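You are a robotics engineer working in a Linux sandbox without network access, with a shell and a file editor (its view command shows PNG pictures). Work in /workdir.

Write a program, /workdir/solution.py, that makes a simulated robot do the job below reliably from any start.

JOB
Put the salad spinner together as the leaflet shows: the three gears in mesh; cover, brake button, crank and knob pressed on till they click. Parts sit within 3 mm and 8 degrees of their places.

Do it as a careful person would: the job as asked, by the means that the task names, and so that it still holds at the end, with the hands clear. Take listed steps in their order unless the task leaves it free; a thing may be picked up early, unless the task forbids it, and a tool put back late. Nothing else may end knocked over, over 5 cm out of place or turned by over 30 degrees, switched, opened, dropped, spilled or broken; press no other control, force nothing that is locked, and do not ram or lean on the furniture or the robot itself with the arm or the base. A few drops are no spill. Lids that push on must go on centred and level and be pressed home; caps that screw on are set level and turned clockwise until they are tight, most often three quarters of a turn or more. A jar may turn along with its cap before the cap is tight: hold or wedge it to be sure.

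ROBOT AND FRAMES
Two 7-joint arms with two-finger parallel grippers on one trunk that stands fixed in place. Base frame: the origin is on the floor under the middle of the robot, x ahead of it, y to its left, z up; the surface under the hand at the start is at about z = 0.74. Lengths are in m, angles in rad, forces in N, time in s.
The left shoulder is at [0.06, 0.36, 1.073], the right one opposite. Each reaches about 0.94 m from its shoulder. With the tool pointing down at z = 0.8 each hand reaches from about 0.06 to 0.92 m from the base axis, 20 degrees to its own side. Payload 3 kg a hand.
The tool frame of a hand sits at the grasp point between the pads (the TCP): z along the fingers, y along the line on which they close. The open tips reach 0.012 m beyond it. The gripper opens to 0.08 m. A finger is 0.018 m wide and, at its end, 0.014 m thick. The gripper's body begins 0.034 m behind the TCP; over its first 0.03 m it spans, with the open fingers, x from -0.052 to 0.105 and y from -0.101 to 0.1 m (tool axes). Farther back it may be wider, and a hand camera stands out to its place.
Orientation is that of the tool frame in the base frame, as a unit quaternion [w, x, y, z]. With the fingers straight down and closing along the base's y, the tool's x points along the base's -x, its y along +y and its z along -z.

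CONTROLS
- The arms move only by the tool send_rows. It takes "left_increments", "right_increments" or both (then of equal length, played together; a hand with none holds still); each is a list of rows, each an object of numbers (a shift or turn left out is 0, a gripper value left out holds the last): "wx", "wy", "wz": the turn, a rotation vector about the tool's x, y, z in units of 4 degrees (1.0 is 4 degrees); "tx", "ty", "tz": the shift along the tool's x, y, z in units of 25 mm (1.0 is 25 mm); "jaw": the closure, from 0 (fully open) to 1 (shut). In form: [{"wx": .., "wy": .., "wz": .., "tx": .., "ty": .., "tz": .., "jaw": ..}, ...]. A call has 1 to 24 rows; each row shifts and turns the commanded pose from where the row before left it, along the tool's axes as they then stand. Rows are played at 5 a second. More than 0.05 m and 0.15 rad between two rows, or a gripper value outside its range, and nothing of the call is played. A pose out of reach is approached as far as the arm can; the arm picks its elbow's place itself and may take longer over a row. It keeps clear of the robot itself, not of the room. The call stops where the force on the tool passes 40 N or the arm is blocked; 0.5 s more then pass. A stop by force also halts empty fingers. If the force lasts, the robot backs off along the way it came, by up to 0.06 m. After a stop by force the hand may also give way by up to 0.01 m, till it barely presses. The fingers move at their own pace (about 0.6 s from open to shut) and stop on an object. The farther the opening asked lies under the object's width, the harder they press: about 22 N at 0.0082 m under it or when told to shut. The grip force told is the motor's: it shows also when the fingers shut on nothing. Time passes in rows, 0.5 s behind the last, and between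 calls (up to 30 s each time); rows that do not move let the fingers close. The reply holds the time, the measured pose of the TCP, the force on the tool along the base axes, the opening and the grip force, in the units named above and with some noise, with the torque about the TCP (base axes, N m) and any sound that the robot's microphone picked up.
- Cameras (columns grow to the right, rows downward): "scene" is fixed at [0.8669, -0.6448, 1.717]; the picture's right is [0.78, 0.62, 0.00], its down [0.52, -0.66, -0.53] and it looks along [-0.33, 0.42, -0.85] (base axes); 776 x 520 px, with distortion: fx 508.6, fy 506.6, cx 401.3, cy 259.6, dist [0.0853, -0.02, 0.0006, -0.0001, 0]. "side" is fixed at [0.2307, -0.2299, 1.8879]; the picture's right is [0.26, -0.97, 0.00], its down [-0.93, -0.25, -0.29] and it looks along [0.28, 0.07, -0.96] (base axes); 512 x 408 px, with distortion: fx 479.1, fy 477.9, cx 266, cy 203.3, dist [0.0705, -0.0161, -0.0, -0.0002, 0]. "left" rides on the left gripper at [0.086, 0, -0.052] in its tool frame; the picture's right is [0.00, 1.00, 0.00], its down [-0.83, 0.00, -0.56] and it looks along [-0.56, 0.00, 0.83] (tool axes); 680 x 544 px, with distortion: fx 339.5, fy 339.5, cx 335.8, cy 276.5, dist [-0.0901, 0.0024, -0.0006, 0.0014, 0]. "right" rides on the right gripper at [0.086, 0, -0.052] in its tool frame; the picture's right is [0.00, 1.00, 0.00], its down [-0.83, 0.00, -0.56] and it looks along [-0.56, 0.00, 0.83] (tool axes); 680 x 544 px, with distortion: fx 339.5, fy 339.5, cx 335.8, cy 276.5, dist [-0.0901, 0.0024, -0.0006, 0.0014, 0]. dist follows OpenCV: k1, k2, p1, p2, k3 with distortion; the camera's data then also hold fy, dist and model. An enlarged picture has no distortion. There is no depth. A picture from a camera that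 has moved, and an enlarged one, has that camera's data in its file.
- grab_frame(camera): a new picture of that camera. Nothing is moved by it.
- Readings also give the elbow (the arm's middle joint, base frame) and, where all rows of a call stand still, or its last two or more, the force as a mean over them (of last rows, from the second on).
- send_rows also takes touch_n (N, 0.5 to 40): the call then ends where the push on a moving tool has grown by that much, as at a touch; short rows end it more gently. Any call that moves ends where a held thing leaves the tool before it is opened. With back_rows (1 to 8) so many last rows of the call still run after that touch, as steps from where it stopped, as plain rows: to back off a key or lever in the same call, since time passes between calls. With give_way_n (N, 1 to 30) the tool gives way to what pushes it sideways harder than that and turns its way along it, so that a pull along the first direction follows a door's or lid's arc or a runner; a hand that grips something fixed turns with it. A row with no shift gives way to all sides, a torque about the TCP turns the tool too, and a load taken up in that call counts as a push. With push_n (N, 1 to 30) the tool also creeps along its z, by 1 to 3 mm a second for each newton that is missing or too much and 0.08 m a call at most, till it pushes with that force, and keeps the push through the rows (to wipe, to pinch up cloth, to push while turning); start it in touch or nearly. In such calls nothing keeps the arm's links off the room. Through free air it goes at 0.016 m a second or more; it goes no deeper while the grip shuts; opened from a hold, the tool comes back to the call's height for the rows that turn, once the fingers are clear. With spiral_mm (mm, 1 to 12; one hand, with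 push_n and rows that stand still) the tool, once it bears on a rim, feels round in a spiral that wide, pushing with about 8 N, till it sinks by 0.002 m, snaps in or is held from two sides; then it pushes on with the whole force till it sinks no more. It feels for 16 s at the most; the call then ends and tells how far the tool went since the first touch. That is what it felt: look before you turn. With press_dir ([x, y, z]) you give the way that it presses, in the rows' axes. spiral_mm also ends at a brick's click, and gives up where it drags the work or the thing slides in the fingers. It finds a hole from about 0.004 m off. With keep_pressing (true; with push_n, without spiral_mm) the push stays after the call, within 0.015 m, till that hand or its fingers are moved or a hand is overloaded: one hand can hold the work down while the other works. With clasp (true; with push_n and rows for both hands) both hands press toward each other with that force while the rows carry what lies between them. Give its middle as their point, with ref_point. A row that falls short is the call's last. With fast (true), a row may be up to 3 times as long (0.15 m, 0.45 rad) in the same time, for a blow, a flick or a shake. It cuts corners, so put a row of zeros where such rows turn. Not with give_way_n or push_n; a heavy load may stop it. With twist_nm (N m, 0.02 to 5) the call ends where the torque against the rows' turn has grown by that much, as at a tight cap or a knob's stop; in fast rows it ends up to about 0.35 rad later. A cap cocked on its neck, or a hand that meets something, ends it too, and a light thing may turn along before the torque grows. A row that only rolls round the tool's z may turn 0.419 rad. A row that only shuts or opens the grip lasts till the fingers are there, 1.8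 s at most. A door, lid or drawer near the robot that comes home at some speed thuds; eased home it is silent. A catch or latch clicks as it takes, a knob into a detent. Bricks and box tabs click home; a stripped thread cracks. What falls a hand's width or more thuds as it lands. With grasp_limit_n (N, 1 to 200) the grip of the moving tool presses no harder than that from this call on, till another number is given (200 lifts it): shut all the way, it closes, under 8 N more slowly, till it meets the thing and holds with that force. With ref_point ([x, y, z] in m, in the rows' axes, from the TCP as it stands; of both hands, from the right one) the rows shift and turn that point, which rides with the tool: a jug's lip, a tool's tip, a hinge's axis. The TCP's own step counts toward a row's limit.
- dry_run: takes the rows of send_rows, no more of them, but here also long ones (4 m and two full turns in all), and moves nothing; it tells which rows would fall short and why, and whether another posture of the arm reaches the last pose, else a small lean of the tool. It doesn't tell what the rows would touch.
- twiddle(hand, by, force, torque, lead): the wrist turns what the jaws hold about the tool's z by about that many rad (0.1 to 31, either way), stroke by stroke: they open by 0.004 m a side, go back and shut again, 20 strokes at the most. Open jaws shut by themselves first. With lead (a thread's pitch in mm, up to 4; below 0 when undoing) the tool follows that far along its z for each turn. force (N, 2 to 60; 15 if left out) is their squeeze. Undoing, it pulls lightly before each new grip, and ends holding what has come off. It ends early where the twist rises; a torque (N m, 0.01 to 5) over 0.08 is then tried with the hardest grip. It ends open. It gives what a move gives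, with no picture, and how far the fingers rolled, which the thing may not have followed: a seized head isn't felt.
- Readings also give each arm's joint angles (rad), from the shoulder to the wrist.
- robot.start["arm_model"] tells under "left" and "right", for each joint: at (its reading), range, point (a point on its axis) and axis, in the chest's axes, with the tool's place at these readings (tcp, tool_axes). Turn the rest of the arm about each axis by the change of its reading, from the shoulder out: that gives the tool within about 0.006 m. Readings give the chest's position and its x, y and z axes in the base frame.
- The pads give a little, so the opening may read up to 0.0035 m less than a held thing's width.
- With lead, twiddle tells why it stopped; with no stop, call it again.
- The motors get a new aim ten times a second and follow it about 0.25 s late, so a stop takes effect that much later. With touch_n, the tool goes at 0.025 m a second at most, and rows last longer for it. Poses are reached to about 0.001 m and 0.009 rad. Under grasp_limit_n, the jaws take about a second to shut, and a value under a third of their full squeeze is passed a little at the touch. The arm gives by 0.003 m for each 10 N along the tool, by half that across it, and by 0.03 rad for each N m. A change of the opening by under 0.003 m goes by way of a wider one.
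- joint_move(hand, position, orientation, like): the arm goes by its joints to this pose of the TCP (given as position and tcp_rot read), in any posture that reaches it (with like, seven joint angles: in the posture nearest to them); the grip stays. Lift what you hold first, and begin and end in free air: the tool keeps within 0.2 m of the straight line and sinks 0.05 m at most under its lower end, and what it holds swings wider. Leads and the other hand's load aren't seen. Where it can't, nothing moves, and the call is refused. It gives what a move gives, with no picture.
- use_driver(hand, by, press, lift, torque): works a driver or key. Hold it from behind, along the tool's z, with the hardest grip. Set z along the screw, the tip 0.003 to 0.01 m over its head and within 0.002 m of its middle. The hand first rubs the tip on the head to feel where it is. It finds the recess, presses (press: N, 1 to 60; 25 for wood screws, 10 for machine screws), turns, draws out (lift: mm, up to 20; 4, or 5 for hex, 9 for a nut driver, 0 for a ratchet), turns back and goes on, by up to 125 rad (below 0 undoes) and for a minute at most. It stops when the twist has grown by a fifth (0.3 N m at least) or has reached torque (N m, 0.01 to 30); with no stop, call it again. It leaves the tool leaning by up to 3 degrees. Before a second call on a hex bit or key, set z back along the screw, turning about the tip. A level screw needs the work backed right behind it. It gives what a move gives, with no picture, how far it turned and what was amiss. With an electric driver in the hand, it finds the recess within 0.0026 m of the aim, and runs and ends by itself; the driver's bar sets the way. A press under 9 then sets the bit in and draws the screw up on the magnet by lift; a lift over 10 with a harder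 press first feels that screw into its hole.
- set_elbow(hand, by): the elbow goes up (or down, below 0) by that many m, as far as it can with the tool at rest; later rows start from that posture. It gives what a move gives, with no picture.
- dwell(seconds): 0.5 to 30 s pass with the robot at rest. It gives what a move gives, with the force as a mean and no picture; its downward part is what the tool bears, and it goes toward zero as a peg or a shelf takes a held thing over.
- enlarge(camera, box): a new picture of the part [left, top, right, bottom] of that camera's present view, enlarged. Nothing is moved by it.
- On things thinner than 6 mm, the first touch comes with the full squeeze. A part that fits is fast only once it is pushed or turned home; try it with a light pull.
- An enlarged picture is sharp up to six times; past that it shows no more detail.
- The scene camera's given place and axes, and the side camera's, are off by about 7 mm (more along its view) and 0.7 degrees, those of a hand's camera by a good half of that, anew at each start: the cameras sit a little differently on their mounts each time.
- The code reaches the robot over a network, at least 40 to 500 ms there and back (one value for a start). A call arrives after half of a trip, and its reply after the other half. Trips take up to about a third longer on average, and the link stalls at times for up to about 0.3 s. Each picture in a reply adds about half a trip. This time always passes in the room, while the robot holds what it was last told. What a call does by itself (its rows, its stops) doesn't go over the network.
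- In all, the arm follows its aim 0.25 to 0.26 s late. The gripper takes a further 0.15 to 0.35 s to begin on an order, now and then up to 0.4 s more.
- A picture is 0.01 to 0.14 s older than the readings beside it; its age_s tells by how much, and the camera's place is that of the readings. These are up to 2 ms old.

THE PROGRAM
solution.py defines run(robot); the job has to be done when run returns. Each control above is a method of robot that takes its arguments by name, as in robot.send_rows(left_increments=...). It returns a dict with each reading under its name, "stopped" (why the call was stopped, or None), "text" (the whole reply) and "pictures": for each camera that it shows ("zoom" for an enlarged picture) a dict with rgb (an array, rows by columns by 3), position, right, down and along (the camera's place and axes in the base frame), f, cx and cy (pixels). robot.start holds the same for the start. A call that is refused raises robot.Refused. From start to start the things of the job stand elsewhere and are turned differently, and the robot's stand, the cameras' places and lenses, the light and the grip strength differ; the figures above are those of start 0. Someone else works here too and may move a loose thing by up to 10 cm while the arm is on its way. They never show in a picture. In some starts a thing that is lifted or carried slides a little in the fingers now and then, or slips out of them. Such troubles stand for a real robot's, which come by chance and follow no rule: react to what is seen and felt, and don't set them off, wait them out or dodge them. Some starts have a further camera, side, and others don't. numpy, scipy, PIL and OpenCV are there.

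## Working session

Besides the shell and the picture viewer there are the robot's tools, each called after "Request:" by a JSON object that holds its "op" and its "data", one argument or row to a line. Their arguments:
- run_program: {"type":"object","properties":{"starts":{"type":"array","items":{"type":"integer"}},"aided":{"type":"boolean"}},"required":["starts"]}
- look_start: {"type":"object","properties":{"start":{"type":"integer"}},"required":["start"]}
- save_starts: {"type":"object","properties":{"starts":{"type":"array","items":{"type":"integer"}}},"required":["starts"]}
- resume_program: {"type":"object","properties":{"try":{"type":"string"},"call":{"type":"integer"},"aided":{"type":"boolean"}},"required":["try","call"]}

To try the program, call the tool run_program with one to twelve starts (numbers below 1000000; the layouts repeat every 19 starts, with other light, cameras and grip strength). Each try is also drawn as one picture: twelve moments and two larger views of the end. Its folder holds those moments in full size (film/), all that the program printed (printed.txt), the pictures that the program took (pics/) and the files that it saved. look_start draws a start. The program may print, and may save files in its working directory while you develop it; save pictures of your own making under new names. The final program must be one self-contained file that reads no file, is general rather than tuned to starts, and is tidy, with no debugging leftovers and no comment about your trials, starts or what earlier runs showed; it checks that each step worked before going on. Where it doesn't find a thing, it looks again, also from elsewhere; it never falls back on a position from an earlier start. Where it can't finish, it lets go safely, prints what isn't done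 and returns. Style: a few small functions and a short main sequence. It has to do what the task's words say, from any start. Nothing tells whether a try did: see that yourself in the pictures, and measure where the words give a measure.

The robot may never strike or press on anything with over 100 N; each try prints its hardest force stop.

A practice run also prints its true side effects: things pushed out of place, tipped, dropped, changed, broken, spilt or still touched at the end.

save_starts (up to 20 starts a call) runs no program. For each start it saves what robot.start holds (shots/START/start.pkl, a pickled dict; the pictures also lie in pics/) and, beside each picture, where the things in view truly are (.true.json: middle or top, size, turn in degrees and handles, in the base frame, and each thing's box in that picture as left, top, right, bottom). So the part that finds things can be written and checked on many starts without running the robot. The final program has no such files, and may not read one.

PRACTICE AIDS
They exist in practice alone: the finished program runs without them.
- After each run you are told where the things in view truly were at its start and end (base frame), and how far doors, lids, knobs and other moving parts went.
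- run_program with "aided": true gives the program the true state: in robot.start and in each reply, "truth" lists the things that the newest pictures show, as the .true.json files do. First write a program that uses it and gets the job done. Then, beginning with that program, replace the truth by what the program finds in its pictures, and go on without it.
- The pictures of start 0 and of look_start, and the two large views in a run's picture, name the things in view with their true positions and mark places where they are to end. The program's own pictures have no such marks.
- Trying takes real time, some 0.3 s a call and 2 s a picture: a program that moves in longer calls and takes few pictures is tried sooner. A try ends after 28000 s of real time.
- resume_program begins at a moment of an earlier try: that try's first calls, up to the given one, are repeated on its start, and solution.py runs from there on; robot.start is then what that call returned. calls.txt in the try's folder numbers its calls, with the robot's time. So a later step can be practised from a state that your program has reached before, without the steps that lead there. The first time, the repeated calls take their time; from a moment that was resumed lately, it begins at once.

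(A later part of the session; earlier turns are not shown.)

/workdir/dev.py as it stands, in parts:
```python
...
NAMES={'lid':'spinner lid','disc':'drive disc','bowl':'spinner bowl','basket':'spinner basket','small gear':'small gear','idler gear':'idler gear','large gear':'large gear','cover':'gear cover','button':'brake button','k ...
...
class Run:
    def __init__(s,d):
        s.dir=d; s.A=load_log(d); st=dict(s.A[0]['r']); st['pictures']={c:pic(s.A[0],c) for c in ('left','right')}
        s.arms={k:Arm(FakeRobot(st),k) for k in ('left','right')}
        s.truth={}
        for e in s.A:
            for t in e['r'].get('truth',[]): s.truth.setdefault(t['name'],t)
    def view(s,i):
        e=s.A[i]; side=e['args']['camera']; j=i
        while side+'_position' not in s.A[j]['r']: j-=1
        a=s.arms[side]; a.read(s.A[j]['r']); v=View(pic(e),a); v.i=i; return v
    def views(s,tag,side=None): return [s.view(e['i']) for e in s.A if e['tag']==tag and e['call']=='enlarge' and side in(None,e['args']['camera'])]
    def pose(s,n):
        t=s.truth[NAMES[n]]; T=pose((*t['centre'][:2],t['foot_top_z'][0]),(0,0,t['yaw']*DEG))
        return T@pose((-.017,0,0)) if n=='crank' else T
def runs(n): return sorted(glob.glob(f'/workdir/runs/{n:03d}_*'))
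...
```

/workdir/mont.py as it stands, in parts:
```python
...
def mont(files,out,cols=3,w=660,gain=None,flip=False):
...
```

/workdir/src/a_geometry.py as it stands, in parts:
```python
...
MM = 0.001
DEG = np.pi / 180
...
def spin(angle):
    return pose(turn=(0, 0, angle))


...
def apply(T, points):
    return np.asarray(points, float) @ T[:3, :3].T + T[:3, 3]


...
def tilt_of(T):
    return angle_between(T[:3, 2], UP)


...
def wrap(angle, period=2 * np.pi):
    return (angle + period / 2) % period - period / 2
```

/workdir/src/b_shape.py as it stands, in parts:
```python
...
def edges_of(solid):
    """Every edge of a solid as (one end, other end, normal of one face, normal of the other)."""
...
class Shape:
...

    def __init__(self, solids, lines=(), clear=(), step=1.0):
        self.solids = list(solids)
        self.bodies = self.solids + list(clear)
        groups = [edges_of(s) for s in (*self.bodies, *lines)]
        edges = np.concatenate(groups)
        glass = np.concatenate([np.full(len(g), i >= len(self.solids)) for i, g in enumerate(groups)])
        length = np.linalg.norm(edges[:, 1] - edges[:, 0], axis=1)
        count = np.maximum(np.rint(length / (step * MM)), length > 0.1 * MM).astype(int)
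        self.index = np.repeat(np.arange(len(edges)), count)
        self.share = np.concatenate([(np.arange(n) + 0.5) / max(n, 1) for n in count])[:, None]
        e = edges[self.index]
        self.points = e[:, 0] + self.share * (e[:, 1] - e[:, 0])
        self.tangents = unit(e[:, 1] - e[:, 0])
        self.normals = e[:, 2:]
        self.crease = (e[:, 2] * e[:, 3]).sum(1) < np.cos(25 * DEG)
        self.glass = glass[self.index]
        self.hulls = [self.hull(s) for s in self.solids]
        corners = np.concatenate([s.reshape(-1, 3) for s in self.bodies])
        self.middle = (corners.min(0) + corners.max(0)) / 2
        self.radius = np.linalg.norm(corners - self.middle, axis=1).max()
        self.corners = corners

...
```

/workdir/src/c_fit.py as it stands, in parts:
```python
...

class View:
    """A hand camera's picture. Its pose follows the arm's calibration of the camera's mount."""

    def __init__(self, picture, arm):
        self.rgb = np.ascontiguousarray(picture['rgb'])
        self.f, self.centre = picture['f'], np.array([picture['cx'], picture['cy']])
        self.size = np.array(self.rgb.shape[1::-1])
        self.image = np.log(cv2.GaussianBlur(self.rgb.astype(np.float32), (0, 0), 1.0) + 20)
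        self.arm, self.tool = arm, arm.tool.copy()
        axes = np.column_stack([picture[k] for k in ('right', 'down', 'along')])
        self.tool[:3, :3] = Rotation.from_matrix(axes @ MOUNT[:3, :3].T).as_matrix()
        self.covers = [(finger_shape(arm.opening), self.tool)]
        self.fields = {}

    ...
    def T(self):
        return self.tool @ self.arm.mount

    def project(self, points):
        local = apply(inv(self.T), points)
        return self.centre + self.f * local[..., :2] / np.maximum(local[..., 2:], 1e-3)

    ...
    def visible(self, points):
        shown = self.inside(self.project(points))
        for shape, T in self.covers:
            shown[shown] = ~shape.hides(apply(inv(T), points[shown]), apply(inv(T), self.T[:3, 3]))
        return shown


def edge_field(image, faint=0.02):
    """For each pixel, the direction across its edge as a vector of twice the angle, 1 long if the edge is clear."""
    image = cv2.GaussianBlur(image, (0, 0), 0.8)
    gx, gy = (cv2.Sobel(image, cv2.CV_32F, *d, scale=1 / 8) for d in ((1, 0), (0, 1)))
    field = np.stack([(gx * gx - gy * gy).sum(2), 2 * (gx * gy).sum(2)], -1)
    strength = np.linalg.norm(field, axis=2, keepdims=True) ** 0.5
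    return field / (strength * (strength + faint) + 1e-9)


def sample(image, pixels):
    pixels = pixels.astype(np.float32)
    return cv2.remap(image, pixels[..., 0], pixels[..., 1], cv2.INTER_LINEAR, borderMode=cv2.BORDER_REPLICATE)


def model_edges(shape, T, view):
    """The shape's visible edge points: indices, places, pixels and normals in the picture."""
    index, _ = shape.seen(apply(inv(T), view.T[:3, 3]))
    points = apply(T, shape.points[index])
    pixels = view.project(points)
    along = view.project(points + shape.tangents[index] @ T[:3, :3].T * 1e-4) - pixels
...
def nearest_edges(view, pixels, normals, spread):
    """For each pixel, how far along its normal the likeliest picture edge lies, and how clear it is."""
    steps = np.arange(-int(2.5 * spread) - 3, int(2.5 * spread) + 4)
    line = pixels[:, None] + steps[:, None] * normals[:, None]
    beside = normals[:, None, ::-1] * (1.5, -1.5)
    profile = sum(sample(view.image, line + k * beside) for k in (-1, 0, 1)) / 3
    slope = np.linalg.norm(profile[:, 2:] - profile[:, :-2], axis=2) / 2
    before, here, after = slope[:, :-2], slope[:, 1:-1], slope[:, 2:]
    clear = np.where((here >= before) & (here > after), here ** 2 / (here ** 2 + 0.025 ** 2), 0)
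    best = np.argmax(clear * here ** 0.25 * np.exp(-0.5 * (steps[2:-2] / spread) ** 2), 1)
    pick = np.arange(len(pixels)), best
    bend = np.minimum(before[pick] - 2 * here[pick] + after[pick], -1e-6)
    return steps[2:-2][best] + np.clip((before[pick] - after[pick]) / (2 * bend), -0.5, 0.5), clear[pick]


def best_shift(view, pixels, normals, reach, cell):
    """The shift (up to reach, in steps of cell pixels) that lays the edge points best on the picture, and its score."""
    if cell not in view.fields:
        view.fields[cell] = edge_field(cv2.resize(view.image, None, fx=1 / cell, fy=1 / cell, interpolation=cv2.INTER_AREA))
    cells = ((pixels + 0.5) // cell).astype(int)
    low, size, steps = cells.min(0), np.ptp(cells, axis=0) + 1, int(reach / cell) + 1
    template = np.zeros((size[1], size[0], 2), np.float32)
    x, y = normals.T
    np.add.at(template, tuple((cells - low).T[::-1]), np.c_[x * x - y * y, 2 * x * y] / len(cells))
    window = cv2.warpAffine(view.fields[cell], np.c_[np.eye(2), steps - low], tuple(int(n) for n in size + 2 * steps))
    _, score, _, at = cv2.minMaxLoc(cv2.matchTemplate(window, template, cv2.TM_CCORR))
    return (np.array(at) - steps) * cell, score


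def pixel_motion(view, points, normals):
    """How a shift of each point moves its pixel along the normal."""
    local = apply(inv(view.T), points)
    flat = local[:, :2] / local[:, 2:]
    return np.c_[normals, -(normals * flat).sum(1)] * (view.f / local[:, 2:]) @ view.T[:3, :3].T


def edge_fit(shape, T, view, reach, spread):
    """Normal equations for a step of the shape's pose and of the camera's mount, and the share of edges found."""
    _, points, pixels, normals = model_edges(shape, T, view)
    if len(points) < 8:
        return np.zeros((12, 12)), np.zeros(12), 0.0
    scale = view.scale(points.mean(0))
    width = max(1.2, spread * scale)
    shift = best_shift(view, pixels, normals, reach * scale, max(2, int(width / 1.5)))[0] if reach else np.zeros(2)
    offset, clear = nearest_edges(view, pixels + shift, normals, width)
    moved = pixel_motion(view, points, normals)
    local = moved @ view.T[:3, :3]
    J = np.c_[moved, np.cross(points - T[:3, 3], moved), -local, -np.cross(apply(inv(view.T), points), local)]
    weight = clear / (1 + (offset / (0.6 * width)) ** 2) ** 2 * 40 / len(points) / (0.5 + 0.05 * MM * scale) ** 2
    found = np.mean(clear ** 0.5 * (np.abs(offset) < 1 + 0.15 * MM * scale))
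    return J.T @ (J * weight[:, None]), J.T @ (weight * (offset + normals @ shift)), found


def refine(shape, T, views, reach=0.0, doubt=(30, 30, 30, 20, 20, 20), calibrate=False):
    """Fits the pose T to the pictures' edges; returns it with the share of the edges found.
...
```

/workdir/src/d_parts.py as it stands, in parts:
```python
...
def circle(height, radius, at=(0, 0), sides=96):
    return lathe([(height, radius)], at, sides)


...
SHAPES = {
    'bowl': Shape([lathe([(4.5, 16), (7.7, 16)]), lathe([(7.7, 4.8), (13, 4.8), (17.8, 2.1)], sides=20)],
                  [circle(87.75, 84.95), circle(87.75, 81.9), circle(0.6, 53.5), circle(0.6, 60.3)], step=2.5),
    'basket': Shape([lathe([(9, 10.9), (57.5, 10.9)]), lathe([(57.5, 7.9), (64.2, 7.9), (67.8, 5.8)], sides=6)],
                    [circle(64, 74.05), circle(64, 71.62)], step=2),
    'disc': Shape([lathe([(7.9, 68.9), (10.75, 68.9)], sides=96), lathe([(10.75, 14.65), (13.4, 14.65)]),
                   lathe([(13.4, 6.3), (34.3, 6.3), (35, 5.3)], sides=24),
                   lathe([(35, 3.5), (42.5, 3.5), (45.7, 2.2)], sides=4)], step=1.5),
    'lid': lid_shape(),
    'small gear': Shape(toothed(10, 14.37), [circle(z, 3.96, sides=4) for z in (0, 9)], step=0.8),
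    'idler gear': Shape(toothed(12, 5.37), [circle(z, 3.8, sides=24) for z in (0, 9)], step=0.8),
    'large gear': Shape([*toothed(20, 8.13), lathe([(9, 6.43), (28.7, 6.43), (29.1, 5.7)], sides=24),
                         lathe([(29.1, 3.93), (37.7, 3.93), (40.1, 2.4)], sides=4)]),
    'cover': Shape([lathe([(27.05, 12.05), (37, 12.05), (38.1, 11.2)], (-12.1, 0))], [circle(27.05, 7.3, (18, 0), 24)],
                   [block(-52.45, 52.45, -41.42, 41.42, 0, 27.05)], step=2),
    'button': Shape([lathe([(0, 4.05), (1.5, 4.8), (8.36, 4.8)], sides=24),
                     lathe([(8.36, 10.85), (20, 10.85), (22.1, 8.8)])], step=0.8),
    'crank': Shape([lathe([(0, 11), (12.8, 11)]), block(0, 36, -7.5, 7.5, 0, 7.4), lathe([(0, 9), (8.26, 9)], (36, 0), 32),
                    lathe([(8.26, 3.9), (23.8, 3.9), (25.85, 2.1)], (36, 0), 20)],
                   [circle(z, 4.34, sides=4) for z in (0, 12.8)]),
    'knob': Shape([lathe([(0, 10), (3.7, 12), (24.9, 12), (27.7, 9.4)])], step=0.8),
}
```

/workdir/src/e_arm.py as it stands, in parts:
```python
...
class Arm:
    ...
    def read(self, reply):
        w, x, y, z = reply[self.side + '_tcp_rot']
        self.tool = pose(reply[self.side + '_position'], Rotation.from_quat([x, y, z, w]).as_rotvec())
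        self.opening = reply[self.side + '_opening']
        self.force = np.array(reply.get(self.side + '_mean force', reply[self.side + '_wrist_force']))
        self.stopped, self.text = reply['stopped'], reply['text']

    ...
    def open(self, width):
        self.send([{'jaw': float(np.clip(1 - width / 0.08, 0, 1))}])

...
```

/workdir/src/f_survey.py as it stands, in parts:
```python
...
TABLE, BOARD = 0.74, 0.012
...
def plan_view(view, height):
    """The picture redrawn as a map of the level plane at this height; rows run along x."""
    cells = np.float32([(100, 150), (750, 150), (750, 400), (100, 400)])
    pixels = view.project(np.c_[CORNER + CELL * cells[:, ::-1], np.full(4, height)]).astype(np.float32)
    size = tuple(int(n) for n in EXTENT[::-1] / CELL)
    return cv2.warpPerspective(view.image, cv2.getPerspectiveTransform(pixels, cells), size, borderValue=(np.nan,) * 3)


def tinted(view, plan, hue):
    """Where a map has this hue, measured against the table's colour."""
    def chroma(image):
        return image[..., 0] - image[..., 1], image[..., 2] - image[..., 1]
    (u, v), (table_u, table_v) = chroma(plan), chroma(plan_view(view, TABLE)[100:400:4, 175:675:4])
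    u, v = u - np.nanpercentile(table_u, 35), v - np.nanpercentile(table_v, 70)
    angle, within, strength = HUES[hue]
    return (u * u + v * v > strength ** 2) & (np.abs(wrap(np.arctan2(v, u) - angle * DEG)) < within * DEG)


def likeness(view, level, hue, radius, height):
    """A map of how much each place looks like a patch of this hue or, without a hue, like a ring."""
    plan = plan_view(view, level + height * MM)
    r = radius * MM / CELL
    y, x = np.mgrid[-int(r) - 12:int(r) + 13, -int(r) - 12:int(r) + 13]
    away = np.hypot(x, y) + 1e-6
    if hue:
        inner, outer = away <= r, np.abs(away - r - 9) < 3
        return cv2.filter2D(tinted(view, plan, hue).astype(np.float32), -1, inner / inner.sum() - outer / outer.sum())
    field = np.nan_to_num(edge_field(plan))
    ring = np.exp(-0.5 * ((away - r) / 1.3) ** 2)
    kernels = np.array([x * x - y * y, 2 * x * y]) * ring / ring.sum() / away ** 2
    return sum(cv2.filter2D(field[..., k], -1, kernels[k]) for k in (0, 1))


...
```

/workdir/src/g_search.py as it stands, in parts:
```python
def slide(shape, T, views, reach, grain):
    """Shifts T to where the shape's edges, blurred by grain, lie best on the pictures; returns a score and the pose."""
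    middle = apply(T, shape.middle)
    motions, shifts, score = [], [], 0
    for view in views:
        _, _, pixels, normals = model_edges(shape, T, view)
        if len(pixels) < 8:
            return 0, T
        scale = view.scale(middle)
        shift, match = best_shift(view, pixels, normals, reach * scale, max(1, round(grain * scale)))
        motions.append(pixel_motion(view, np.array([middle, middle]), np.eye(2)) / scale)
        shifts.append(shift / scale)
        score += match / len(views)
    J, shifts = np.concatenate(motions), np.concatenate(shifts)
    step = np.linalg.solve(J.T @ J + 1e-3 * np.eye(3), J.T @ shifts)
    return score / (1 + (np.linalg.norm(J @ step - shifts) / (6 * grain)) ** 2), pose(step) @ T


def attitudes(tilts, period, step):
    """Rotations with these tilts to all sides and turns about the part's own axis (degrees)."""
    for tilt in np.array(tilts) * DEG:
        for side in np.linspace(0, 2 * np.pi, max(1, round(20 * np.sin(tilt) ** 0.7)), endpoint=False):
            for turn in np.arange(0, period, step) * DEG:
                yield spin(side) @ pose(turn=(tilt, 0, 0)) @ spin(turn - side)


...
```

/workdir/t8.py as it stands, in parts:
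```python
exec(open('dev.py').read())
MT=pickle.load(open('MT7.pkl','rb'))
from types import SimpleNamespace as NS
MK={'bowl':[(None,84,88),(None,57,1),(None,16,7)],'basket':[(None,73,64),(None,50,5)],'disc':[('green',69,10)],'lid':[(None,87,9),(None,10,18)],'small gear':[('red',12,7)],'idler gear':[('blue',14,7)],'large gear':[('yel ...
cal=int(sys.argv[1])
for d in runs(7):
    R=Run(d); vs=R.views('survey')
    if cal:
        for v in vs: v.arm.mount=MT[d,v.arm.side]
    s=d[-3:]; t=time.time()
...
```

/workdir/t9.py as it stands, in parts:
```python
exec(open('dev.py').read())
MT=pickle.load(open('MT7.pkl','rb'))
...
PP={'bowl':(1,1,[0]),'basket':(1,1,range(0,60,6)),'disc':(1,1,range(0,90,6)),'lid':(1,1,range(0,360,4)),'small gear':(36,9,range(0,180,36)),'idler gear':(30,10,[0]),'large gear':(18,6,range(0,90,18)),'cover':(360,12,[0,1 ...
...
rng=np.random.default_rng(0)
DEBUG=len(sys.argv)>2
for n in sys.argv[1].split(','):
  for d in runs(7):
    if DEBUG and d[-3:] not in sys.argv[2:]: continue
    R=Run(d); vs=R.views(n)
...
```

```bash
cd /workdir && python3 - <<'E'
import re
p='src/b_shape.py'; s=open(p).read()
s=s.replace('''    def __init__(self, solids, lines=(), clear=(), step=1.0):
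        self.solids = list(solids)
        self.bodies = self.solids + list(clear)
        groups = [edges_of(s) for s in (*self.bodies, *lines)]
''','''    def __init__(self, solids, lines=(), clear=(), step=1.0, hue=None):
        self.solids, self.pieces, self.hue = solids, [*solids, *clear, *lines], hue
        groups = [edges_of(s) for s in self.pieces]
''')
s=s.replace("corners = np.concatenate([s.reshape(-1, 3) for s in self.bodies])","corners = np.concatenate([s.reshape(-1, 3) for s in self.pieces])")
open(p,'w').write(s)

p='src/d_parts.py'; s=open(p).read()
s=s.replace('''                    [circle(64, 74.05), circle(64, 71.62)], step=2),''','''                    [circle(64, 74.05), circle(64, 71.62), *(circle(2.75, r, sides=48) for r in (16.1, 28.1, 40, 53))], step=2.5),''')
s=s.replace("sides=4)], step=1.5),","sides=4)], step=1.5, hue='green'),")
s=s.replace("sides=4) for z in (0, 9)], step=0.8),","sides=4) for z in (0, 9)], step=0.8, hue='red'),")
s=s.replace("sides=24) for z in (0, 9)], step=0.8),","sides=24) for z in (0, 9)], step=0.8, hue='blue'),")
s=s.replace("(40.1, 2.4)], sides=4)]),","(40.1, 2.4)], sides=4)], hue='yellow'),")
s=s.replace("0, 27.05)], step=2),","0, 27.05)], step=2, hue='green'),")
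s=s.replace("(22.1, 8.8)])], step=0.8),","(22.1, 8.8)])], step=0.8, hue='red'),")
s=s.replace("for z in (0, 12.8)]),","for z in (0, 12.8)], hue='green'),")
s=s.replace("(27.7, 9.4)])], step=0.8),","(27.7, 9.4)])], [circle(0, 4.2, sides=24), circle(19.3, 12, sides=40)], step=0.8),")
open(p,'w').write(s)

p='src/c_fit.py'; s=open(p).read()
a=s.index('def best_shift'); b=s.index('def pixel_motion')
s=s[:a]+'''def best_shift(shape, T, view, pixels, normals, reach, grain):
    """The shift in pixels that lays the shape's edges and colour best on the picture, and its score."""
    scale = view.scale(apply(T, shape.middle))
    cell = max(1, round(grain * scale))
    cells = ((pixels + 0.5) // cell).astype(int)
    low, size, steps = cells.min(0), np.ptp(cells, axis=0) + 1, int(reach * scale / cell) + 1
    edges, filled = np.zeros((size[1], size[0], 2), np.float32), np.zeros(size[::-1], np.float32)
    x, y = normals.T
    np.add.at(edges, tuple((cells - low).T[::-1]), np.c_[x * x - y * y, 2 * x * y] / len(cells))
    for solid in shape.solids if shape.hue else ():
        outline = cv2.convexHull(np.int32(view.project(apply(T, solid.reshape(-1, 3))) // cell - low))
        cv2.fillConvexPoly(filled, outline, 0.3 * (cell / scale / shape.radius) ** 2)
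    window = cv2.warpAffine(view.field(cell, shape.hue), np.c_[np.eye(2), steps - low], tuple(int(n) for n in size + 2 * steps))
    _, score, _, at = cv2.minMaxLoc(cv2.matchTemplate(window, np.dstack([edges, filled]), cv2.TM_CCORR))
    return (np.array(at) - steps) * cell, score


'''+s[b:]
s=s.replace("shift = best_shift(view, pixels, normals, reach * scale, max(2, int(width / 1.5)))[0] if reach else np.zeros(2)","shift = best_shift(shape, T, view, pixels, normals, reach, spread / 1.5)[0] if reach else np.zeros(2)")
s=s.replace('''        return shown


def edge_field''','''        return shown

    def tinted(self, image, hue):
        """Where an image from this camera has the hue, measured against the table's colour."""
        u, v = np.moveaxis(chroma(image) - self.arm.grey, -1, 0)
        angle, within, strength = HUES[hue]
        return (u * u + v * v > strength ** 2) & (np.abs(wrap(np.arctan2(v, u) - angle * DEG)) < within * DEG)

    def field(self, cell, hue):
        """The picture in cells of so many pixels: its edge field, and whether it has the hue (1) or not (-1)."""
        if (cell, hue) not in self.fields:
            small = cv2.resize(self.image, None, fx=1 / cell, fy=1 / cell, interpolation=cv2.INTER_AREA)
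            colour = 2.0 * self.tinted(small, hue) - 1 if hue else np.zeros(small.shape[:2])
            self.fields[cell, hue] = np.dstack([edge_field(small), colour]).astype(np.float32)
        return self.fields[cell, hue]


def chroma(image):
    return image[..., ::2] - image[..., 1:2]


def edge_field''')
s=s.replace('''
class View:''','''
HUES = {'red': (-5, 25, 0.3), 'blue': (122, 25, 0.2), 'green': (-127, 15, 0.3), 'yellow': (-78, 14, 0.42),
        'wood': (-50, 24, 0.11)}  # angle, tolerance and least strength of the chroma


class View:''',1)
open(p,'w').write(s)

p='src/g_search.py'; s=open(p).read()
s=s.replace("best_shift(view, pixels, normals, reach * scale, max(1, round(grain * scale)))","best_shift(shape, T, view, pixels, normals, reach, grain)")
open(p,'w').write(s)

p='src/f_survey.py'; s=open(p).read()
a=s.index('def tinted'); b=s.index('def likeness')
s=s[:a]+'''def table_chroma(view):
    u, v = chroma(plan_view(view, TABLE)[100:400:4, 175:675:4]).T
    return np.array([np.nanpercentile(u, 35), np.nanpercentile(v, 70)], np.float32)


'''+s[b:]
s=s.replace("tinted(view, plan, hue)","view.tinted(plan, hue)")
s=re.sub(r"HUES = .*?\}\n","",s,flags=re.S)
open(p,'w').write(s)

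p='dev.py'; s=open(p).read()
s=s.replace("        s.truth={}\n","""        s.truth={}
        for k,a in s.arms.items():
            vs=s.views('survey',k); a.grey=table_chroma(vs[0]) if vs else np.float32([.11,-.25])
""")
open(p,'w').write(s)
E
(python3 t9.py 'knob,button,basket,small gear,idler gear' > v/o1.txt & python3 t9.py 'large gear,crank,cover' > v/o2.txt; wait); cat v/o1.txt v/o2.txt | grep -v "knob.*/0.0"
```

```text
191 knob [ 1.26  0.29 -6.54] tilt 6.4/90.0 yaw -0/-99 q 0.33 2s
200 knob [ 4.16  0.22 -3.82] tilt 4.3/90.0 yaw -10/-89 q 0.34 2s
201 button [ 0.02 -0.43 -0.27] tilt 53.0/52.0 yaw -12/80 q 0.88 2s
194 basket [0.55 0.12 1.51] tilt 9.0/10.0 yaw 2/-165 q 0.65 2s
199 basket [-0.41 -2.93  0.01] tilt 11.5/12.0 yaw 56/-151 q 0.48 3s
200 basket [ 2.24 -1.94 -2.52] tilt 8.7/11.0 yaw 13/-90 q 0.41 3s
202 basket [0.17 0.64 2.52] tilt 7.1/7.0 yaw 31/31 q 0.88 2s
200 small gear [-0.74 -0.48 -1.42] tilt 54.5/54.0 yaw 110/-70 q 0.89 3s
190 idler gear [ 0.61 -0.02  1.16] tilt 47.8/48.0 yaw 23/-156 q 0.90 3s
191 idler gear [0.5  0.69 4.45] tilt 39.6/39.0 yaw 22/22 q 0.74 3s
201 idler gear [-0.23 -0.1  -1.67] tilt 28.4/28.0 yaw 11/-108 q 0.88 3s
192 large gear [-0.1  -0.09  1.26] tilt 20.1/20.0 yaw 65/64 q 0.86 4s
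198 large gear [ 0.02 -0.33 -0.13] tilt 30.2/30.0 yaw 75/168 q 0.85 4s
199 large gear [ 0.17 -0.47 -1.57] tilt 16.2/16.0 yaw 1/-89 q 0.86 4s
200 large gear [-0.03 -0.34 -1.96] tilt 15.7/16.0 yaw 10/-170 q 0.79 4s
201 crank [-0.17  0.54  1.13] tilt 11.0/16.0 yaw 166/166 q 0.65 1s
204 crank [-0.15  0.53 -1.59] tilt 13.2/13.0 yaw 171/172 q 0.84 7s
205 crank [-0.76  0.36  1.94] tilt 19.1/19.0 yaw -172/-172 q 0.85 7s
207 crank [ 0.63 -0.36 -1.24] tilt 15.9/16.0 yaw -39/-39 q 0.90 1s
190 cover [ 0.17  0.07 -0.83] tilt 9.1/9.0 yaw -113/-113 q 0.63 8s
191 cover [ 0.25  0.12 -0.37] tilt 8.2/9.0 yaw -55/-55 q 0.66 1s
192 cover [-0.3  -0.33  0.63] tilt 10.4/11.0 yaw 179/179 q 0.70 8s
194 cover [-0.06  0.54 -0.69] tilt 7.1/7.0 yaw -115/-115 q 0.65 8s
198 cover [-0.32  0.05  0.74] tilt 7.7/8.0 yaw 102/102 q 0.59 26s
199 cover [ 0.22 -0.6   0.11] tilt 8.2/8.0 yaw -78/-78 q 0.69 1s
200 cover [-0.04  0.2   1.47] tilt 8.3/8.0 yaw -11/-10 q 0.64 1s
204 cover [-0.16  0.1  -1.26] tilt 8.4/9.0 yaw -18/-18 q 0.61 26s
205 cover [-0.6  0.5  0.8] tilt 8.2/8.0 yaw -94/-94 q 0.67 1s
```

```bash
cd /workdir && python3 t9.py knob 191 | cut -c1-90; python3 t9.py basket 200 | cut -c1-90|head -12; cat > t12.py <<'E'
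src=open('t9.py').read(); exec(src[:src.index('DEBUG=')])
d=runs(7)[1]; R=Run(d); vs=R.views('knob')
for v in vs: v.arm.mount=MT[d,v.arm.side]
sh=SHAPES['knob']; c=np.array(R.truth[NAMES['knob']]['centre'])
for g in (.5,.7,1.1,1.5,2):
    r=sorted(((*slide(sh,pose(c)@A@pose(-sh.middle),vs,.025,g*MM),) for A in attitudes((0,20,48,63,77,90,105,120),1,1)),key=lambda f:-f[0])
    print(g,[(round(s,2),round(tilt_of(T)/DEG),round(np.arctan2(T[1,2],T[0,2])/DEG),round(np.linalg.norm(apply(T,sh.middle)-c)*1000)) for s,T in r[:7]])
E
python3 t12.py | sed 's/np.float64//g'
```

```text
    0 0.28 0.38 [ 411.52 -234.04  731.33] yaw -8.7 tilt 8.47 0.32
    10 0.27 0.42 [ 417.77 -242.1   737.11] yaw -3.3 tilt 18.71 0.25
    10 0.26 0.42 [ 420.55 -235.41  734.57] yaw 3.1 tilt 21.62 0.28
    10 0.32 0.42 [ 417.27 -234.56  730.31] yaw 16.9 tilt 12.18 0.31
    10 0.29 0.42 [ 415.16 -243.48  734.72] yaw -15.9 tilt 16.62 0.28
    10 0.28 0.42 [ 414.45 -224.78  740.55] yaw 4.1 tilt 37.93 0.23
    63 0.25 0.41 [ 410.96 -236.11  761.56] yaw 1.2 tilt 160.06 0.27
    63 0.28 0.41 [ 410.31 -236.98  762.3 ] yaw 10.7 tilt 161.05 0.28
    63 0.27 0.41 [ 412.73 -234.4   759.69] yaw 14.1 tilt 158.30 0.28
    63 0.28 0.41 [ 403.81 -242.09  763.45] yaw -9.5 tilt 133.52 0.29
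    63 0.23 0.41 [ 411.05 -237.11  755.7 ] yaw -26.0 tilt 139.47 0.26
191 knob [ 1.55  1.19 -6.97] tilt 8.5/90.0 yaw -8/-99 q 0.32 2s
    0 0.42 0.27 [719.98 463.36 758.8 ] yaw 2.7 tilt 0.84 0.41
    10 0.69 0.33 [721.95 457.4  749.32] yaw 32.8 tilt 11.15 0.79
    10 0.37 0.33 [722.67 457.17 747.62] yaw 9.3 tilt 17.03 0.38
    10 0.34 0.33 [725.18 446.45 736.1 ] yaw 47.3 tilt 18.27 0.37
    10 0.37 0.33 [725.26 448.4  730.94] yaw 19.2 tilt 19.80 0.4
    10 0.37 0.33 [722.03 457.05 748.32] yaw 25.9 tilt 8.15 0.41
200 basket [-0.14  0.22 -0.07] tilt 11.2/11.0 yaw 32/-90 q 0.79 1s
0.5 [((0.34), 20, 110, 6), ((0.34), 20, -170, 5), ((0.32), 90, 162, 2), ((0.32), 63, 90, 4), ((0.32), 120, -90, 8), ((0.3), 48, -23, 4), ((0.29), 20, -10, 5)]
0.7 [((0.38), 20, -170, 5), ((0.37), 20, 150, 3), ((0.36), 20, 110, 6), ((0.35), 120, -90, 9), ((0.34), 63, 90, 4), ((0.33), 20, -50, 5), ((0.33), 0, 0, 7)]
1.1 [((0.42), 20, 150, 4), ((0.41), 20, -170, 3), ((0.41), 20, 110, 5), ((0.37), 0, 0, 9), ((0.37), 20, 30, 8), ((0.36), 20, -90, 7), ((0.36), 20, -10, 6)]
1.5 [((0.46), 20, 150, 5), ((0.44), 20, 110, 6), ((0.43), 20, -170, 3), ((0.41), 0, 0, 7), ((0.38), 20, -10, 7), ((0.37), 48, 90, 6), ((0.37), 63, 90, 9)]
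2 [((0.47), 20, 150, 4), ((0.46), 20, 110, 6), ((0.44), 20, -170, 3), ((0.41), 20, 30, 9), ((0.4), 20, 70, 6), ((0.4), 20, -10, 9), ((0.4), 0, 0, 9)]
```

```bash
cd /workdir && python3 - <<'E'
p='src/g_search.py'; s=open(p).read()
a=s.index('def attitudes')
s=s[:a]+'''def polish(shape, T, views, **options):
    """Refines the pose again and again while that finds more edges."""
    T, found = refine(shape, T, views, **options)
    for _ in range(4):
        again, more = refine(shape, T, views)
        if more < found + 0.02:
            break
        T, found = again, more
    return T, found


def attitudes(tilt, turns):
    """Rotations with this tilt to all sides and these turns about the part's own axis."""
    sides = np.linspace(0, 2 * np.pi, max(1, round(24 * np.sin(tilt) ** 0.7)), endpoint=False)
    return [spin(side) @ pose(turn=(tilt, 0, 0)) @ spin(turn * DEG - side) for side in sides for turn in turns]


def search(part, views, spot, tilts=(0, 10, 20, 33, 48, 90, 180, 62, 76, 105, 120, 135, 150, 165)):
    """Finds a part's pose near a spot with no guess of its attitude; returns it with the share of edges found."""
    shape = part.shape
    grain = 0.7 * MM + shape.radius / 50
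    fits = []
    for tilt in tilts:
        guesses = [pose(spot) @ R @ pose(-shape.middle) for R in attitudes(tilt * DEG, part.turns)]
        for _, T in sorted((slide(shape, T, views, 0.025, grain) for T in guesses), key=first, reverse=True)[:2]:
            T = polish(shape, T, views)[0]
            twins = sorted((slide(shape, T @ twin, views, 0, grain / 2) for twin in part.twins), key=first, reverse=True)
            fits += [polish(shape, T, views)[::-1] for _, T in twins[:2]]
        if max(map(first, fits)) > SURE:
            break
    if DEBUG: print([round(float(f[0]),2) for f in fits])
    return max(fits, key=first)[::-1]


DEBUG=0
SURE=.56
from operator import itemgetter
first=itemgetter(0)
'''
open(p,'w').write(s)
p='t9.py'; s=open(p).read()
a=s.index('PP='); b=s.index('rng=')
s=s[:a]+'''PP={'bowl':([0],[0]),'basket':([0],range(0,60,6)),'disc':([0],range(0,90,6)),'lid':([0],range(0,360,4)),'small gear':(range(0,36,9),range(0,180,36)),'idler gear':(range(0,30,10),[0]),'large gear':(range(0,18,6),range(0,90,18)),'cover':(range(0,360,15),[0,180]),'button':([0],[0]),'crank':(range(0,360,15),[0]),'knob':([0],[0])}
P={n:NS(shape=SHAPES[n],turns=a,twins=[spin(x*DEG) for x in c]) for n,(a,c) in PP.items()}
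P['knob'].twins.append(pose((0,0,.0277),(np.pi,0,0)))
'''+s[b:]
s=s.replace("DEBUG=len(sys.argv)>2","DEBUG=1").replace("if DEBUG and d","if sys.argv[2:] and d")
open(p,'w').write(s)
E
(python3 t9.py 'knob,button,basket,small gear,idler gear' > v/o1.txt & python3 t9.py 'large gear,crank,cover' > v/o2.txt; wait); cat v/o1.txt v/o2.txt | paste - - | awk -F'\t' '{print $2,$1}' | cut -c1-200
```

```text
190 knob [-0.17 -0.02 -1.33] tilt 0.8/0.0 yaw -1/38 q 0.82 0s [0.82, 0.6]
191 knob [-0.16  0.58 -0.75] tilt 90.8/90.0 yaw 72/-99 q 0.63 3s [0.33, 0.32, 0.28, 0.27, 0.29, 0.29, 0.26, 0.24, 0.29, 0.29, 0.27, 0.26, 0.26, 0.26, 0.26, 0.27, 0.3, 0.3, 0.63, 0.49, 0.33, 0.37]
192 knob [-0.22 -0.03  0.72] tilt 0.5/0.0 yaw 1/-125 q 0.80 0s [0.8, 0.57]
194 knob [ 0.11 -0.06  0.21] tilt 0.1/0.0 yaw 0/55 q 0.79 0s [0.79, 0.56]
198 knob [-0.51 -0.23  0.26] tilt 0.9/0.0 yaw 2/127 q 0.71 0s [0.71, 0.54]
199 knob [ 0.29 -0.33 -0.06] tilt 1.2/0.0 yaw 2/125 q 0.79 0s [0.79, 0.55]
200 knob [ 2.22 -0.03  1.99] tilt 102.6/90.0 yaw 11/-89 q 0.40 9s [0.34, 0.33, 0.35, 0.34, 0.33, 0.3, 0.26, 0.27, 0.3, 0.29, 0.3, 0.28, 0.33, 0.29, 0.25, 0.3, 0.3, 0.29, 0.29, 0.27, 0.26, 0.24, 0.33, 
201 knob [-0.32 -0.48 -0.37] tilt 0.9/0.0 yaw 3/-118 q 0.80 0s [0.8, 0.58]
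202 knob [ 0.57 -0.54  3.88] tilt 0.1/0.0 yaw 2/-90 q 0.79 0s [0.79, 0.59]
204 knob [ 0.02  0.27 -1.42] tilt 0.7/0.0 yaw -6/-108 q 0.76 0s [0.76, 0.6]
205 knob [0.17 0.18 1.21] tilt 0.6/0.0 yaw 1/12 q 0.84 0s [0.84, 0.59]
207 knob [ 0.12  0.19 -0.3 ] tilt 1.0/0.0 yaw 2/87 q 0.80 0s [0.8, 0.55]
201 button [ 0.13 -0.33 -0.49] tilt 52.7/52.0 yaw -23/80 q 0.86 2s [0.45, 0.41, 0.43, 0.43, 0.38, 0.4, 0.43, 0.43, 0.86]
194 basket [0.26 0.61 2.05] tilt 9.7/10.0 yaw 54/-165 q 0.86 2s [0.46, 0.44, 0.86, 0.63, 0.49, 0.46]
199 basket [ 0.37 -0.21  0.57] tilt 11.3/12.0 yaw 29/-151 q 0.85 2s [0.47, 0.48, 0.85, 0.85, 0.61, 0.59]
200 basket [-0.12  0.2  -0.09] tilt 11.1/11.0 yaw 29/-90 q 0.79 2s [0.38, 0.39, 0.51, 0.52, 0.79, 0.79]
202 basket [0.18 0.63 2.52] tilt 7.1/7.0 yaw 30/31 q 0.88 2s [0.46, 0.47, 0.88, 0.87, 0.88, 0.88]
200 small gear [-0.74 -0.48 -1.42] tilt 54.5/54.0 yaw 110/-70 q 0.89 6s [0.46, 0.46, 0.4, 0.41, 0.47, 0.49, 0.42, 0.44, 0.46, 0.46, 0.41, 0.43, 0.89, 0.86, 0.88, 0.85]
190 idler gear [ 0.62 -0.02  1.16] tilt 47.9/48.0 yaw 23/-156 q 0.89 4s [0.41, 0.46, 0.41, 0.44, 0.46, 0.46, 0.89, 0.89]
191 idler gear [0.53 0.66 4.37] tilt 39.6/39.0 yaw -2/22 q 0.72 2s [0.44, 0.47, 0.72, 0.47]
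201 idler gear [-0.23 -0.1  -1.67] tilt 28.4/28.0 yaw 11/-108 q 0.88 1s [0.88, 0.41]
192 large gear [-0.   -0.17  1.29] tilt 19.8/20.0 yaw 65/64 q 0.85 3s [0.46, 0.47, 0.82, 0.85]
198 large gear [ 0.   -0.34 -0.12] tilt 30.2/30.0 yaw 75/168 q 0.86 7s [0.39, 0.39, 0.39, 0.37, 0.46, 0.43, 0.43, 0.43, 0.86, 0.82, 0.86, 0.82]
199 large gear [ 0.17 -0.47 -1.57] tilt 16.2/16.0 yaw 1/-89 q 0.86 4s [0.54, 0.54, 0.41, 0.41, 0.86, 0.82, 0.86, 0.82]
200 large gear [-0.05 -0.27 -1.92] tilt 15.8/16.0 yaw 10/-170 q 0.80 3s [0.8, 0.76, 0.44, 0.42]
201 crank [ 0.1   0.47 -0.39] tilt 16.1/16.0 yaw 166/166 q 0.88 1s [0.88, 0.57]
204 crank [-0.14  0.54 -1.6 ] tilt 13.2/13.0 yaw 171/172 q 0.84 1s [0.84, 0.35]
205 crank [-0.77  0.35  1.98] tilt 19.1/19.0 yaw -172/-172 q 0.85 1s [0.85, 0.42]
207 crank [ 0.63 -0.36 -1.24] tilt 15.9/16.0 yaw -39/-39 q 0.90 1s [0.9, 0.42]
190 cover [ 0.16  0.07 -0.83] tilt 9.1/9.0 yaw -113/-113 q 0.63 1s [0.63, 0.54, 0.63, 0.54]
191 cover [ 0.23  0.14 -0.37] tilt 8.2/9.0 yaw -55/-55 q 0.67 1s [0.67, 0.59, 0.28, 0.21]
192 cover [-0.3  -0.33  0.63] tilt 10.4/11.0 yaw 179/179 q 0.70 2s [0.36, 0.33, 0.31, 0.25, 0.7, 0.63, 0.7, 0.63]
194 cover [-0.06  0.55 -0.67] tilt 7.1/7.0 yaw -115/-115 q 0.65 1s [0.65, 0.59, 0.32, 0.23]
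198 cover [-0.33  0.04  0.77] tilt 7.7/8.0 yaw 102/102 q 0.59 1s [0.59, 0.53, 0.28, 0.21]
199 cover [ 0.21 -0.61  0.1 ] tilt 8.2/8.0 yaw -78/-78 q 0.69 1s [0.69, 0.6, 0.69, 0.59]
200 cover [-0.01  0.24  1.4 ] tilt 8.3/8.0 yaw -11/-10 q 0.65 1s [0.65, 0.56, 0.65, 0.56]
204 cover [-0.15  0.1  -1.27] tilt 8.4/9.0 yaw -18/-18 q 0.62 1s [0.62, 0.55, 0.29, 0.24]
205 cover [-0.59  0.48  0.83] tilt 8.2/8.0 yaw -94/-94 q 0.67 1s [0.67, 0.57, 0.67, 0.57]
```

```bash
cd /workdir && rm -f v/a.png && cat > t12.py <<'E'
src=open('t9.py').read(); exec(src[:src.index('DEBUG=')])
def fine_field(image,faint,sig):
    image = cv2.GaussianBlur(image, (0, 0), sig)
    gx, gy = (cv2.Sobel(image, cv2.CV_32F, *d, scale=1 / 8) for d in ((1, 0), (0, 1)))
    field = np.stack([(gx * gx - gy * gy).sum(2), 2 * (gx * gy).sum(2)], -1)
    strength = np.linalg.norm(field, axis=2) ** 0.5
    sharp = np.maximum(strength - cv2.GaussianBlur(strength, (0, 0), 4), 0)
    return field * (sharp**2 / (sharp**2 + faint**2) / (strength**2 + 1e-9))[..., None]
def mk(faint,sig):
    def field(self,cell,hue):
        if (cell,hue) not in self.fields:
            small = cv2.GaussianBlur(cv2.resize(fine_field(self.image,faint,sig), None, fx=1 / cell, fy=1 / cell, interpolation=cv2.INTER_AREA),(0,0),.8)*cell/2
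            small/= np.maximum(1,np.linalg.norm(small,axis=2,keepdims=True))
            self.fields[cell,hue]=np.dstack([small,np.zeros(small.shape[:2])]).astype(np.float32)
        return self.fields[cell,hue]
    return field
old=View.field; ims=[]
for k in (1,6):
  d=runs(7)[k]; R=Run(d); vs=R.views('knob')
  for v in vs: v.arm.mount=MT[d,v.arm.side]
  sh=SHAPES['knob']; c=np.array(R.truth[NAMES['knob']]['centre'])
  for name,f in (('old',old),*[((a,b),mk(a,b)) for a,b in((.002,1.),(.004,1.),(.008,.8))]):
    View.field=f
    for v in vs: v.fields={}
    r=sorted(((*slide(sh,pose(c)@A@pose(-sh.middle),vs,.025,1.1*MM),) for t in (0,20,48,90,120) for A in attitudes(t*DEG,[0])),key=lambda f:-f[0])
    print(name,[(round(s,2),round(tilt_of(T)/DEG),round(np.arctan2(T[1,2],T[0,2])/DEG),round(np.linalg.norm(apply(T,sh.middle)-c)*1000)) for s,T in r[:6]])
    ims.append(cv2.cvtColor(np.uint8(np.clip(np.linalg.norm(list(vs[0].fields.values())[0][...,:2],axis=2),0,1)*255),cv2.COLOR_GRAY2BGR))
mont(ims,'v/a.png',4,350,gain=1)
E
python3 t12.py | sed 's/np.float64//g'
```

```text
old [((0.44), 20, 139, 4), ((0.42), 20, 172, 4), ((0.4), 20, -155, 4), ((0.4), 20, 106, 5), ((0.37), 0, 0, 9), ((0.36), 20, 8, 7)]
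(0.002, 1.0) [((0.59), 90, 165, 0), ((0.49), 90, -15, 2), ((0.49), 90, 180, 1), ((0.48), 20, -25, 6), ((0.46), 90, 0, 2), ((0.44), 20, 8, 9)]
(0.004, 1.0) [((0.55), 90, 165, 0), ((0.46), 90, -15, 2), ((0.46), 90, 180, 1), ((0.43), 90, 0, 2), ((0.43), 20, -25, 6), ((0.39), 48, -14, 4)]
(0.008, 0.8) [((0.47), 90, 165, 0), ((0.4), 90, -15, 0), ((0.4), 90, 180, 1), ((0.38), 90, 0, 2), ((0.36), 20, -25, 6), ((0.35), 48, 175, 6)]
old [((0.46), 20, 172, 10), ((0.46), 20, 139, 4), ((0.45), 20, -155, 10), ((0.44), 20, 106, 5), ((0.41), 48, 81, 6), ((0.41), 90, 90, 8)]
(0.002, 1.0) [((0.64), 90, 180, 1), ((0.5), 90, 0, 1), ((0.48), 0, 0, 8), ((0.46), 20, 8, 3), ((0.45), 20, -25, 5), ((0.44), 20, -123, 10)]
(0.004, 1.0) [((0.61), 90, 180, 1), ((0.49), 90, 0, 1), ((0.42), 20, 8, 3), ((0.42), 20, -25, 5), ((0.42), 0, 0, 6), ((0.41), 20, -123, 8)]
(0.008, 0.8) [((0.54), 90, 180, 1), ((0.45), 90, 0, 1), ((0.36), 20, 8, 3), ((0.36), 90, -165, 2), ((0.35), 48, 175, 3), ((0.35), 90, 15, 1)]
```

```bash
cd /workdir && python3 - <<'E'
p='src/c_fit.py'; s=open(p).read()
a=s.index('def edge_field'); b=s.index('def sample')
s=s[:a]+'''def edge_field(image, faint):
    """For each pixel on a sharp edge, the direction across it as a unit vector of twice the angle."""
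    image = cv2.GaussianBlur(image, (0, 0), 1.0)
    gx, gy = (cv2.Sobel(image, cv2.CV_32F, *d, scale=1 / 8) for d in ((1, 0), (0, 1)))
    field = np.stack([(gx * gx - gy * gy).sum(2), 2 * (gx * gy).sum(2)], -1)
    strength = np.linalg.norm(field, axis=2) ** 0.5
    sharp = np.maximum(strength - cv2.GaussianBlur(strength, (0, 0), 4), 0) ** 2
    return field * (sharp / (sharp + faint ** 2) / (strength ** 2 + 1e-9))[..., None]


'''+s[b:]
a=s.index('            small = cv2.resize(self.image'); b=s.index('        return self.fields[cell, hue]')
s=s[:a]+'''            small, edges = (cv2.resize(x, None, fx=1 / cell, fy=1 / cell, interpolation=cv2.INTER_AREA)
                            for x in (self.image, self.edges))
            edges = cv2.GaussianBlur(edges, (0, 0), 0.8) * max(1, cell / 2)
            edges /= np.maximum(1, np.linalg.norm(edges, axis=2, keepdims=True))
            colour = 2.0 * self.tinted(small, hue) - 1 if hue else np.zeros(small.shape[:2])
            self.fields[cell, hue] = np.dstack([edges, colour]).astype(np.float32)
'''+s[b:]
s=s.replace("        self.arm, self.tool = arm, arm.tool.copy()\n","        self.edges = edge_field(self.image, 0.0035)\n        self.arm, self.tool = arm, arm.tool.copy()\n")
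s=s.replace("here ** 2 + 0.025 ** 2","here ** 2 + 0.016 ** 2")
open(p,'w').write(s)
p='src/f_survey.py'; s=open(p).read()
s=s.replace("edge_field(plan)","edge_field(plan, 0.006)")
open(p,'w').write(s)
E
(python3 t9.py 'knob,button,basket,small gear,idler gear' > v/o1.txt & python3 t9.py 'large gear,crank,cover' > v/o2.txt; wait); cat v/o1.txt v/o2.txt | paste - - | awk -F'\t' '{print $2,$1}' | sed 's/\[[^]]*\] tilt//; s/yaw//' | cut -c1-150; python3 t8.py 1 bowl basket lid knob
```

```text
190 knob  0.7/0.0  2/38 q 0.87 0s [0.87, 0.64]
191 knob  90.9/90.0  79/-99 q 0.68 3s [0.38, 0.35, 0.4, 0.4, 0.41, 0.41, 0.45, 0.42, 0.41, 0.42, 0.45, 0.41, 0.41, 0.41, 0.44, 0.44, 0.45, 0.43, 0.67,
192 knob  0.4/0.0  1/-125 q 0.84 0s [0.84, 0.59]
194 knob  0.1/0.0  -0/55 q 0.83 0s [0.83, 0.58]
198 knob  0.9/0.0  2/127 q 0.76 0s [0.76, 0.55]
199 knob  1.2/0.0  2/125 q 0.85 0s [0.85, 0.6]
200 knob  90.0/90.0  96/-89 q 0.64 3s [0.39, 0.4, 0.39, 0.38, 0.43, 0.38, 0.4, 0.38, 0.37, 0.36, 0.45, 0.41, 0.43, 0.39, 0.39, 0.39, 0.4, 0.39, 0.64, 
201 knob  1.0/0.0  3/-118 q 0.84 0s [0.84, 0.61]
202 knob  0.4/0.0  1/-90 q 0.86 0s [0.86, 0.62]
204 knob  0.7/0.0  -6/-108 q 0.81 0s [0.81, 0.65]
205 knob  0.5/0.0  1/12 q 0.87 0s [0.87, 0.62]
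207 knob  0.8/0.0  4/87 q 0.85 0s [0.85, 0.62]
201 button  44.3/52.0  -21/80 q 0.59 1s [0.48, 0.49, 0.47, 0.45, 0.46, 0.47, 0.59]
194 basket  9.5/10.0  56/-165 q 0.65 2s [0.46, 0.48, 0.65, 0.64, 0.46, 0.43]
199 basket  11.3/12.0  29/-151 q 0.86 2s [0.43, 0.47, 0.86, 0.86, 0.45, 0.47]
200 basket  19.2/11.0  11/-90 q 0.54 13s [0.4, 0.42, 0.39, 0.41, 0.42, 0.44, 0.5, 0.54, 0.42, 0.38, 0.42, 0.41, 0.46, 0.46, 0.51, 0.46, 0.45, 0.47, 0.
202 basket  4.8/7.0  25/31 q 0.62 1s [0.62, 0.6]
200 small gear  6.2/54.0  115/-70 q 0.57 1s [0.56, 0.57, 0.46, 0.47]
190 idler gear  47.9/48.0  23/-156 q 0.91 4s [0.5, 0.48, 0.46, 0.49, 0.5, 0.5, 0.91, 0.91]
191 idler gear  39.6/39.0  22/22 q 0.76 3s [0.52, 0.48, 0.75, 0.76]
201 idler gear  19.0/28.0  5/-108 q 0.59 1s [0.52, 0.59]
192 large gear  16.0/20.0  29/64 q 0.68 2s [0.5, 0.5, 0.68, 0.51]
198 large gear  30.2/30.0  75/168 q 0.87 6s [0.43, 0.43, 0.42, 0.43, 0.43, 0.43, 0.45, 0.45, 0.87, 0.83, 0.81, 0.82]
199 large gear  3.8/16.0  1/-89 q 0.57 2s [0.57, 0.55, 0.47, 0.47]
200 large gear  15.8/16.0  10/-170 q 0.81 2s [0.81, 0.78, 0.46, 0.44]
201 crank  16.1/16.0  166/166 q 0.89 1s [0.89, 0.53]
204 crank  13.3/13.0  171/172 q 0.85 1s [0.85, 0.51]
205 crank  19.1/19.0  -172/-172 q 0.86 1s [0.86, 0.42]
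207 crank  15.9/16.0  -39/-39 q 0.91 1s [0.91, 0.46]
190 cover  9.1/9.0  -113/-113 q 0.69 1s [0.69, 0.61, 0.66, 0.55]
191 cover  8.3/9.0  -55/-55 q 0.73 1s [0.73, 0.66, 0.32, 0.27]
192 cover  10.4/11.0  179/179 q 0.75 1s [0.75, 0.69, 0.41, 0.41]
194 cover  7.0/7.0  -115/-115 q 0.71 1s [0.71, 0.65, 0.35, 0.28]
198 cover  7.7/8.0  102/102 q 0.66 1s [0.66, 0.6, 0.29, 0.29]
199 cover  8.2/8.0  -78/-78 q 0.75 1s [0.75, 0.67, 0.74, 0.67]
200 cover  8.3/8.0  -11/-10 q 0.72 1s [0.72, 0.62, 0.72, 0.62]
204 cover  8.5/9.0  -18/-18 q 0.67 1s [0.67, 0.61, 0.39, 0.36]
205 cover  8.2/8.0  -94/-94 q 0.74 1s [0.74, 0.65, 0.74, 0.65]
190 bow 0/1 155:59 bas 1/2 67:80 lid 0/2 105:79 kno 0/2 68:61 8s
191 bow 0/5 135:67 bas 1/4 70:76 lid 0/1 110:55 kno 3/1 50:57 8s
192 bow 0/0 146:61 bas 0/2 81:76 lid 0/1 112:59 kno 3/1 51:62 8s
194 bow 0/1 148:75 bas 1/6 54:83 lid 0/2 103:61 kno 1/1 59:61 8s
198 bow 0/1 144:78 bas 1/5 64:66 lid 0/2 105:68 kno 4/2 50:64 7s
199 bow 0/2 147:83 bas 1/24 38:71 lid 0/1 97:69 kno 3/1 48:72 7s
200 bow 0/1 135:85 bas 3/2 43:65 lid 0/1 107:58 kno 3/2 48:52 7s
201 bow 0/1 142:55 bas 0/5 67:65 lid 0/2 110:73 kno 1/3 56:62 7s
202 bow 0/1 150:73 bas 1/5 64:81 lid 0/2 109:61 kno 1/168 49:59 7s
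204 bow 0/1 150:66 bas 1/4 71:75 lid 0/3 113:57 kno 6/4 39:71 7s
205 bow 0/1 155:79 bas 1/3 66:84 lid 0/2 106:66 kno 3/2 57:80 6s
207 bow 0/2 150:70 bas 1/4 62:87 lid 0/2 112:77 kno 2/3 54:86 6s
```

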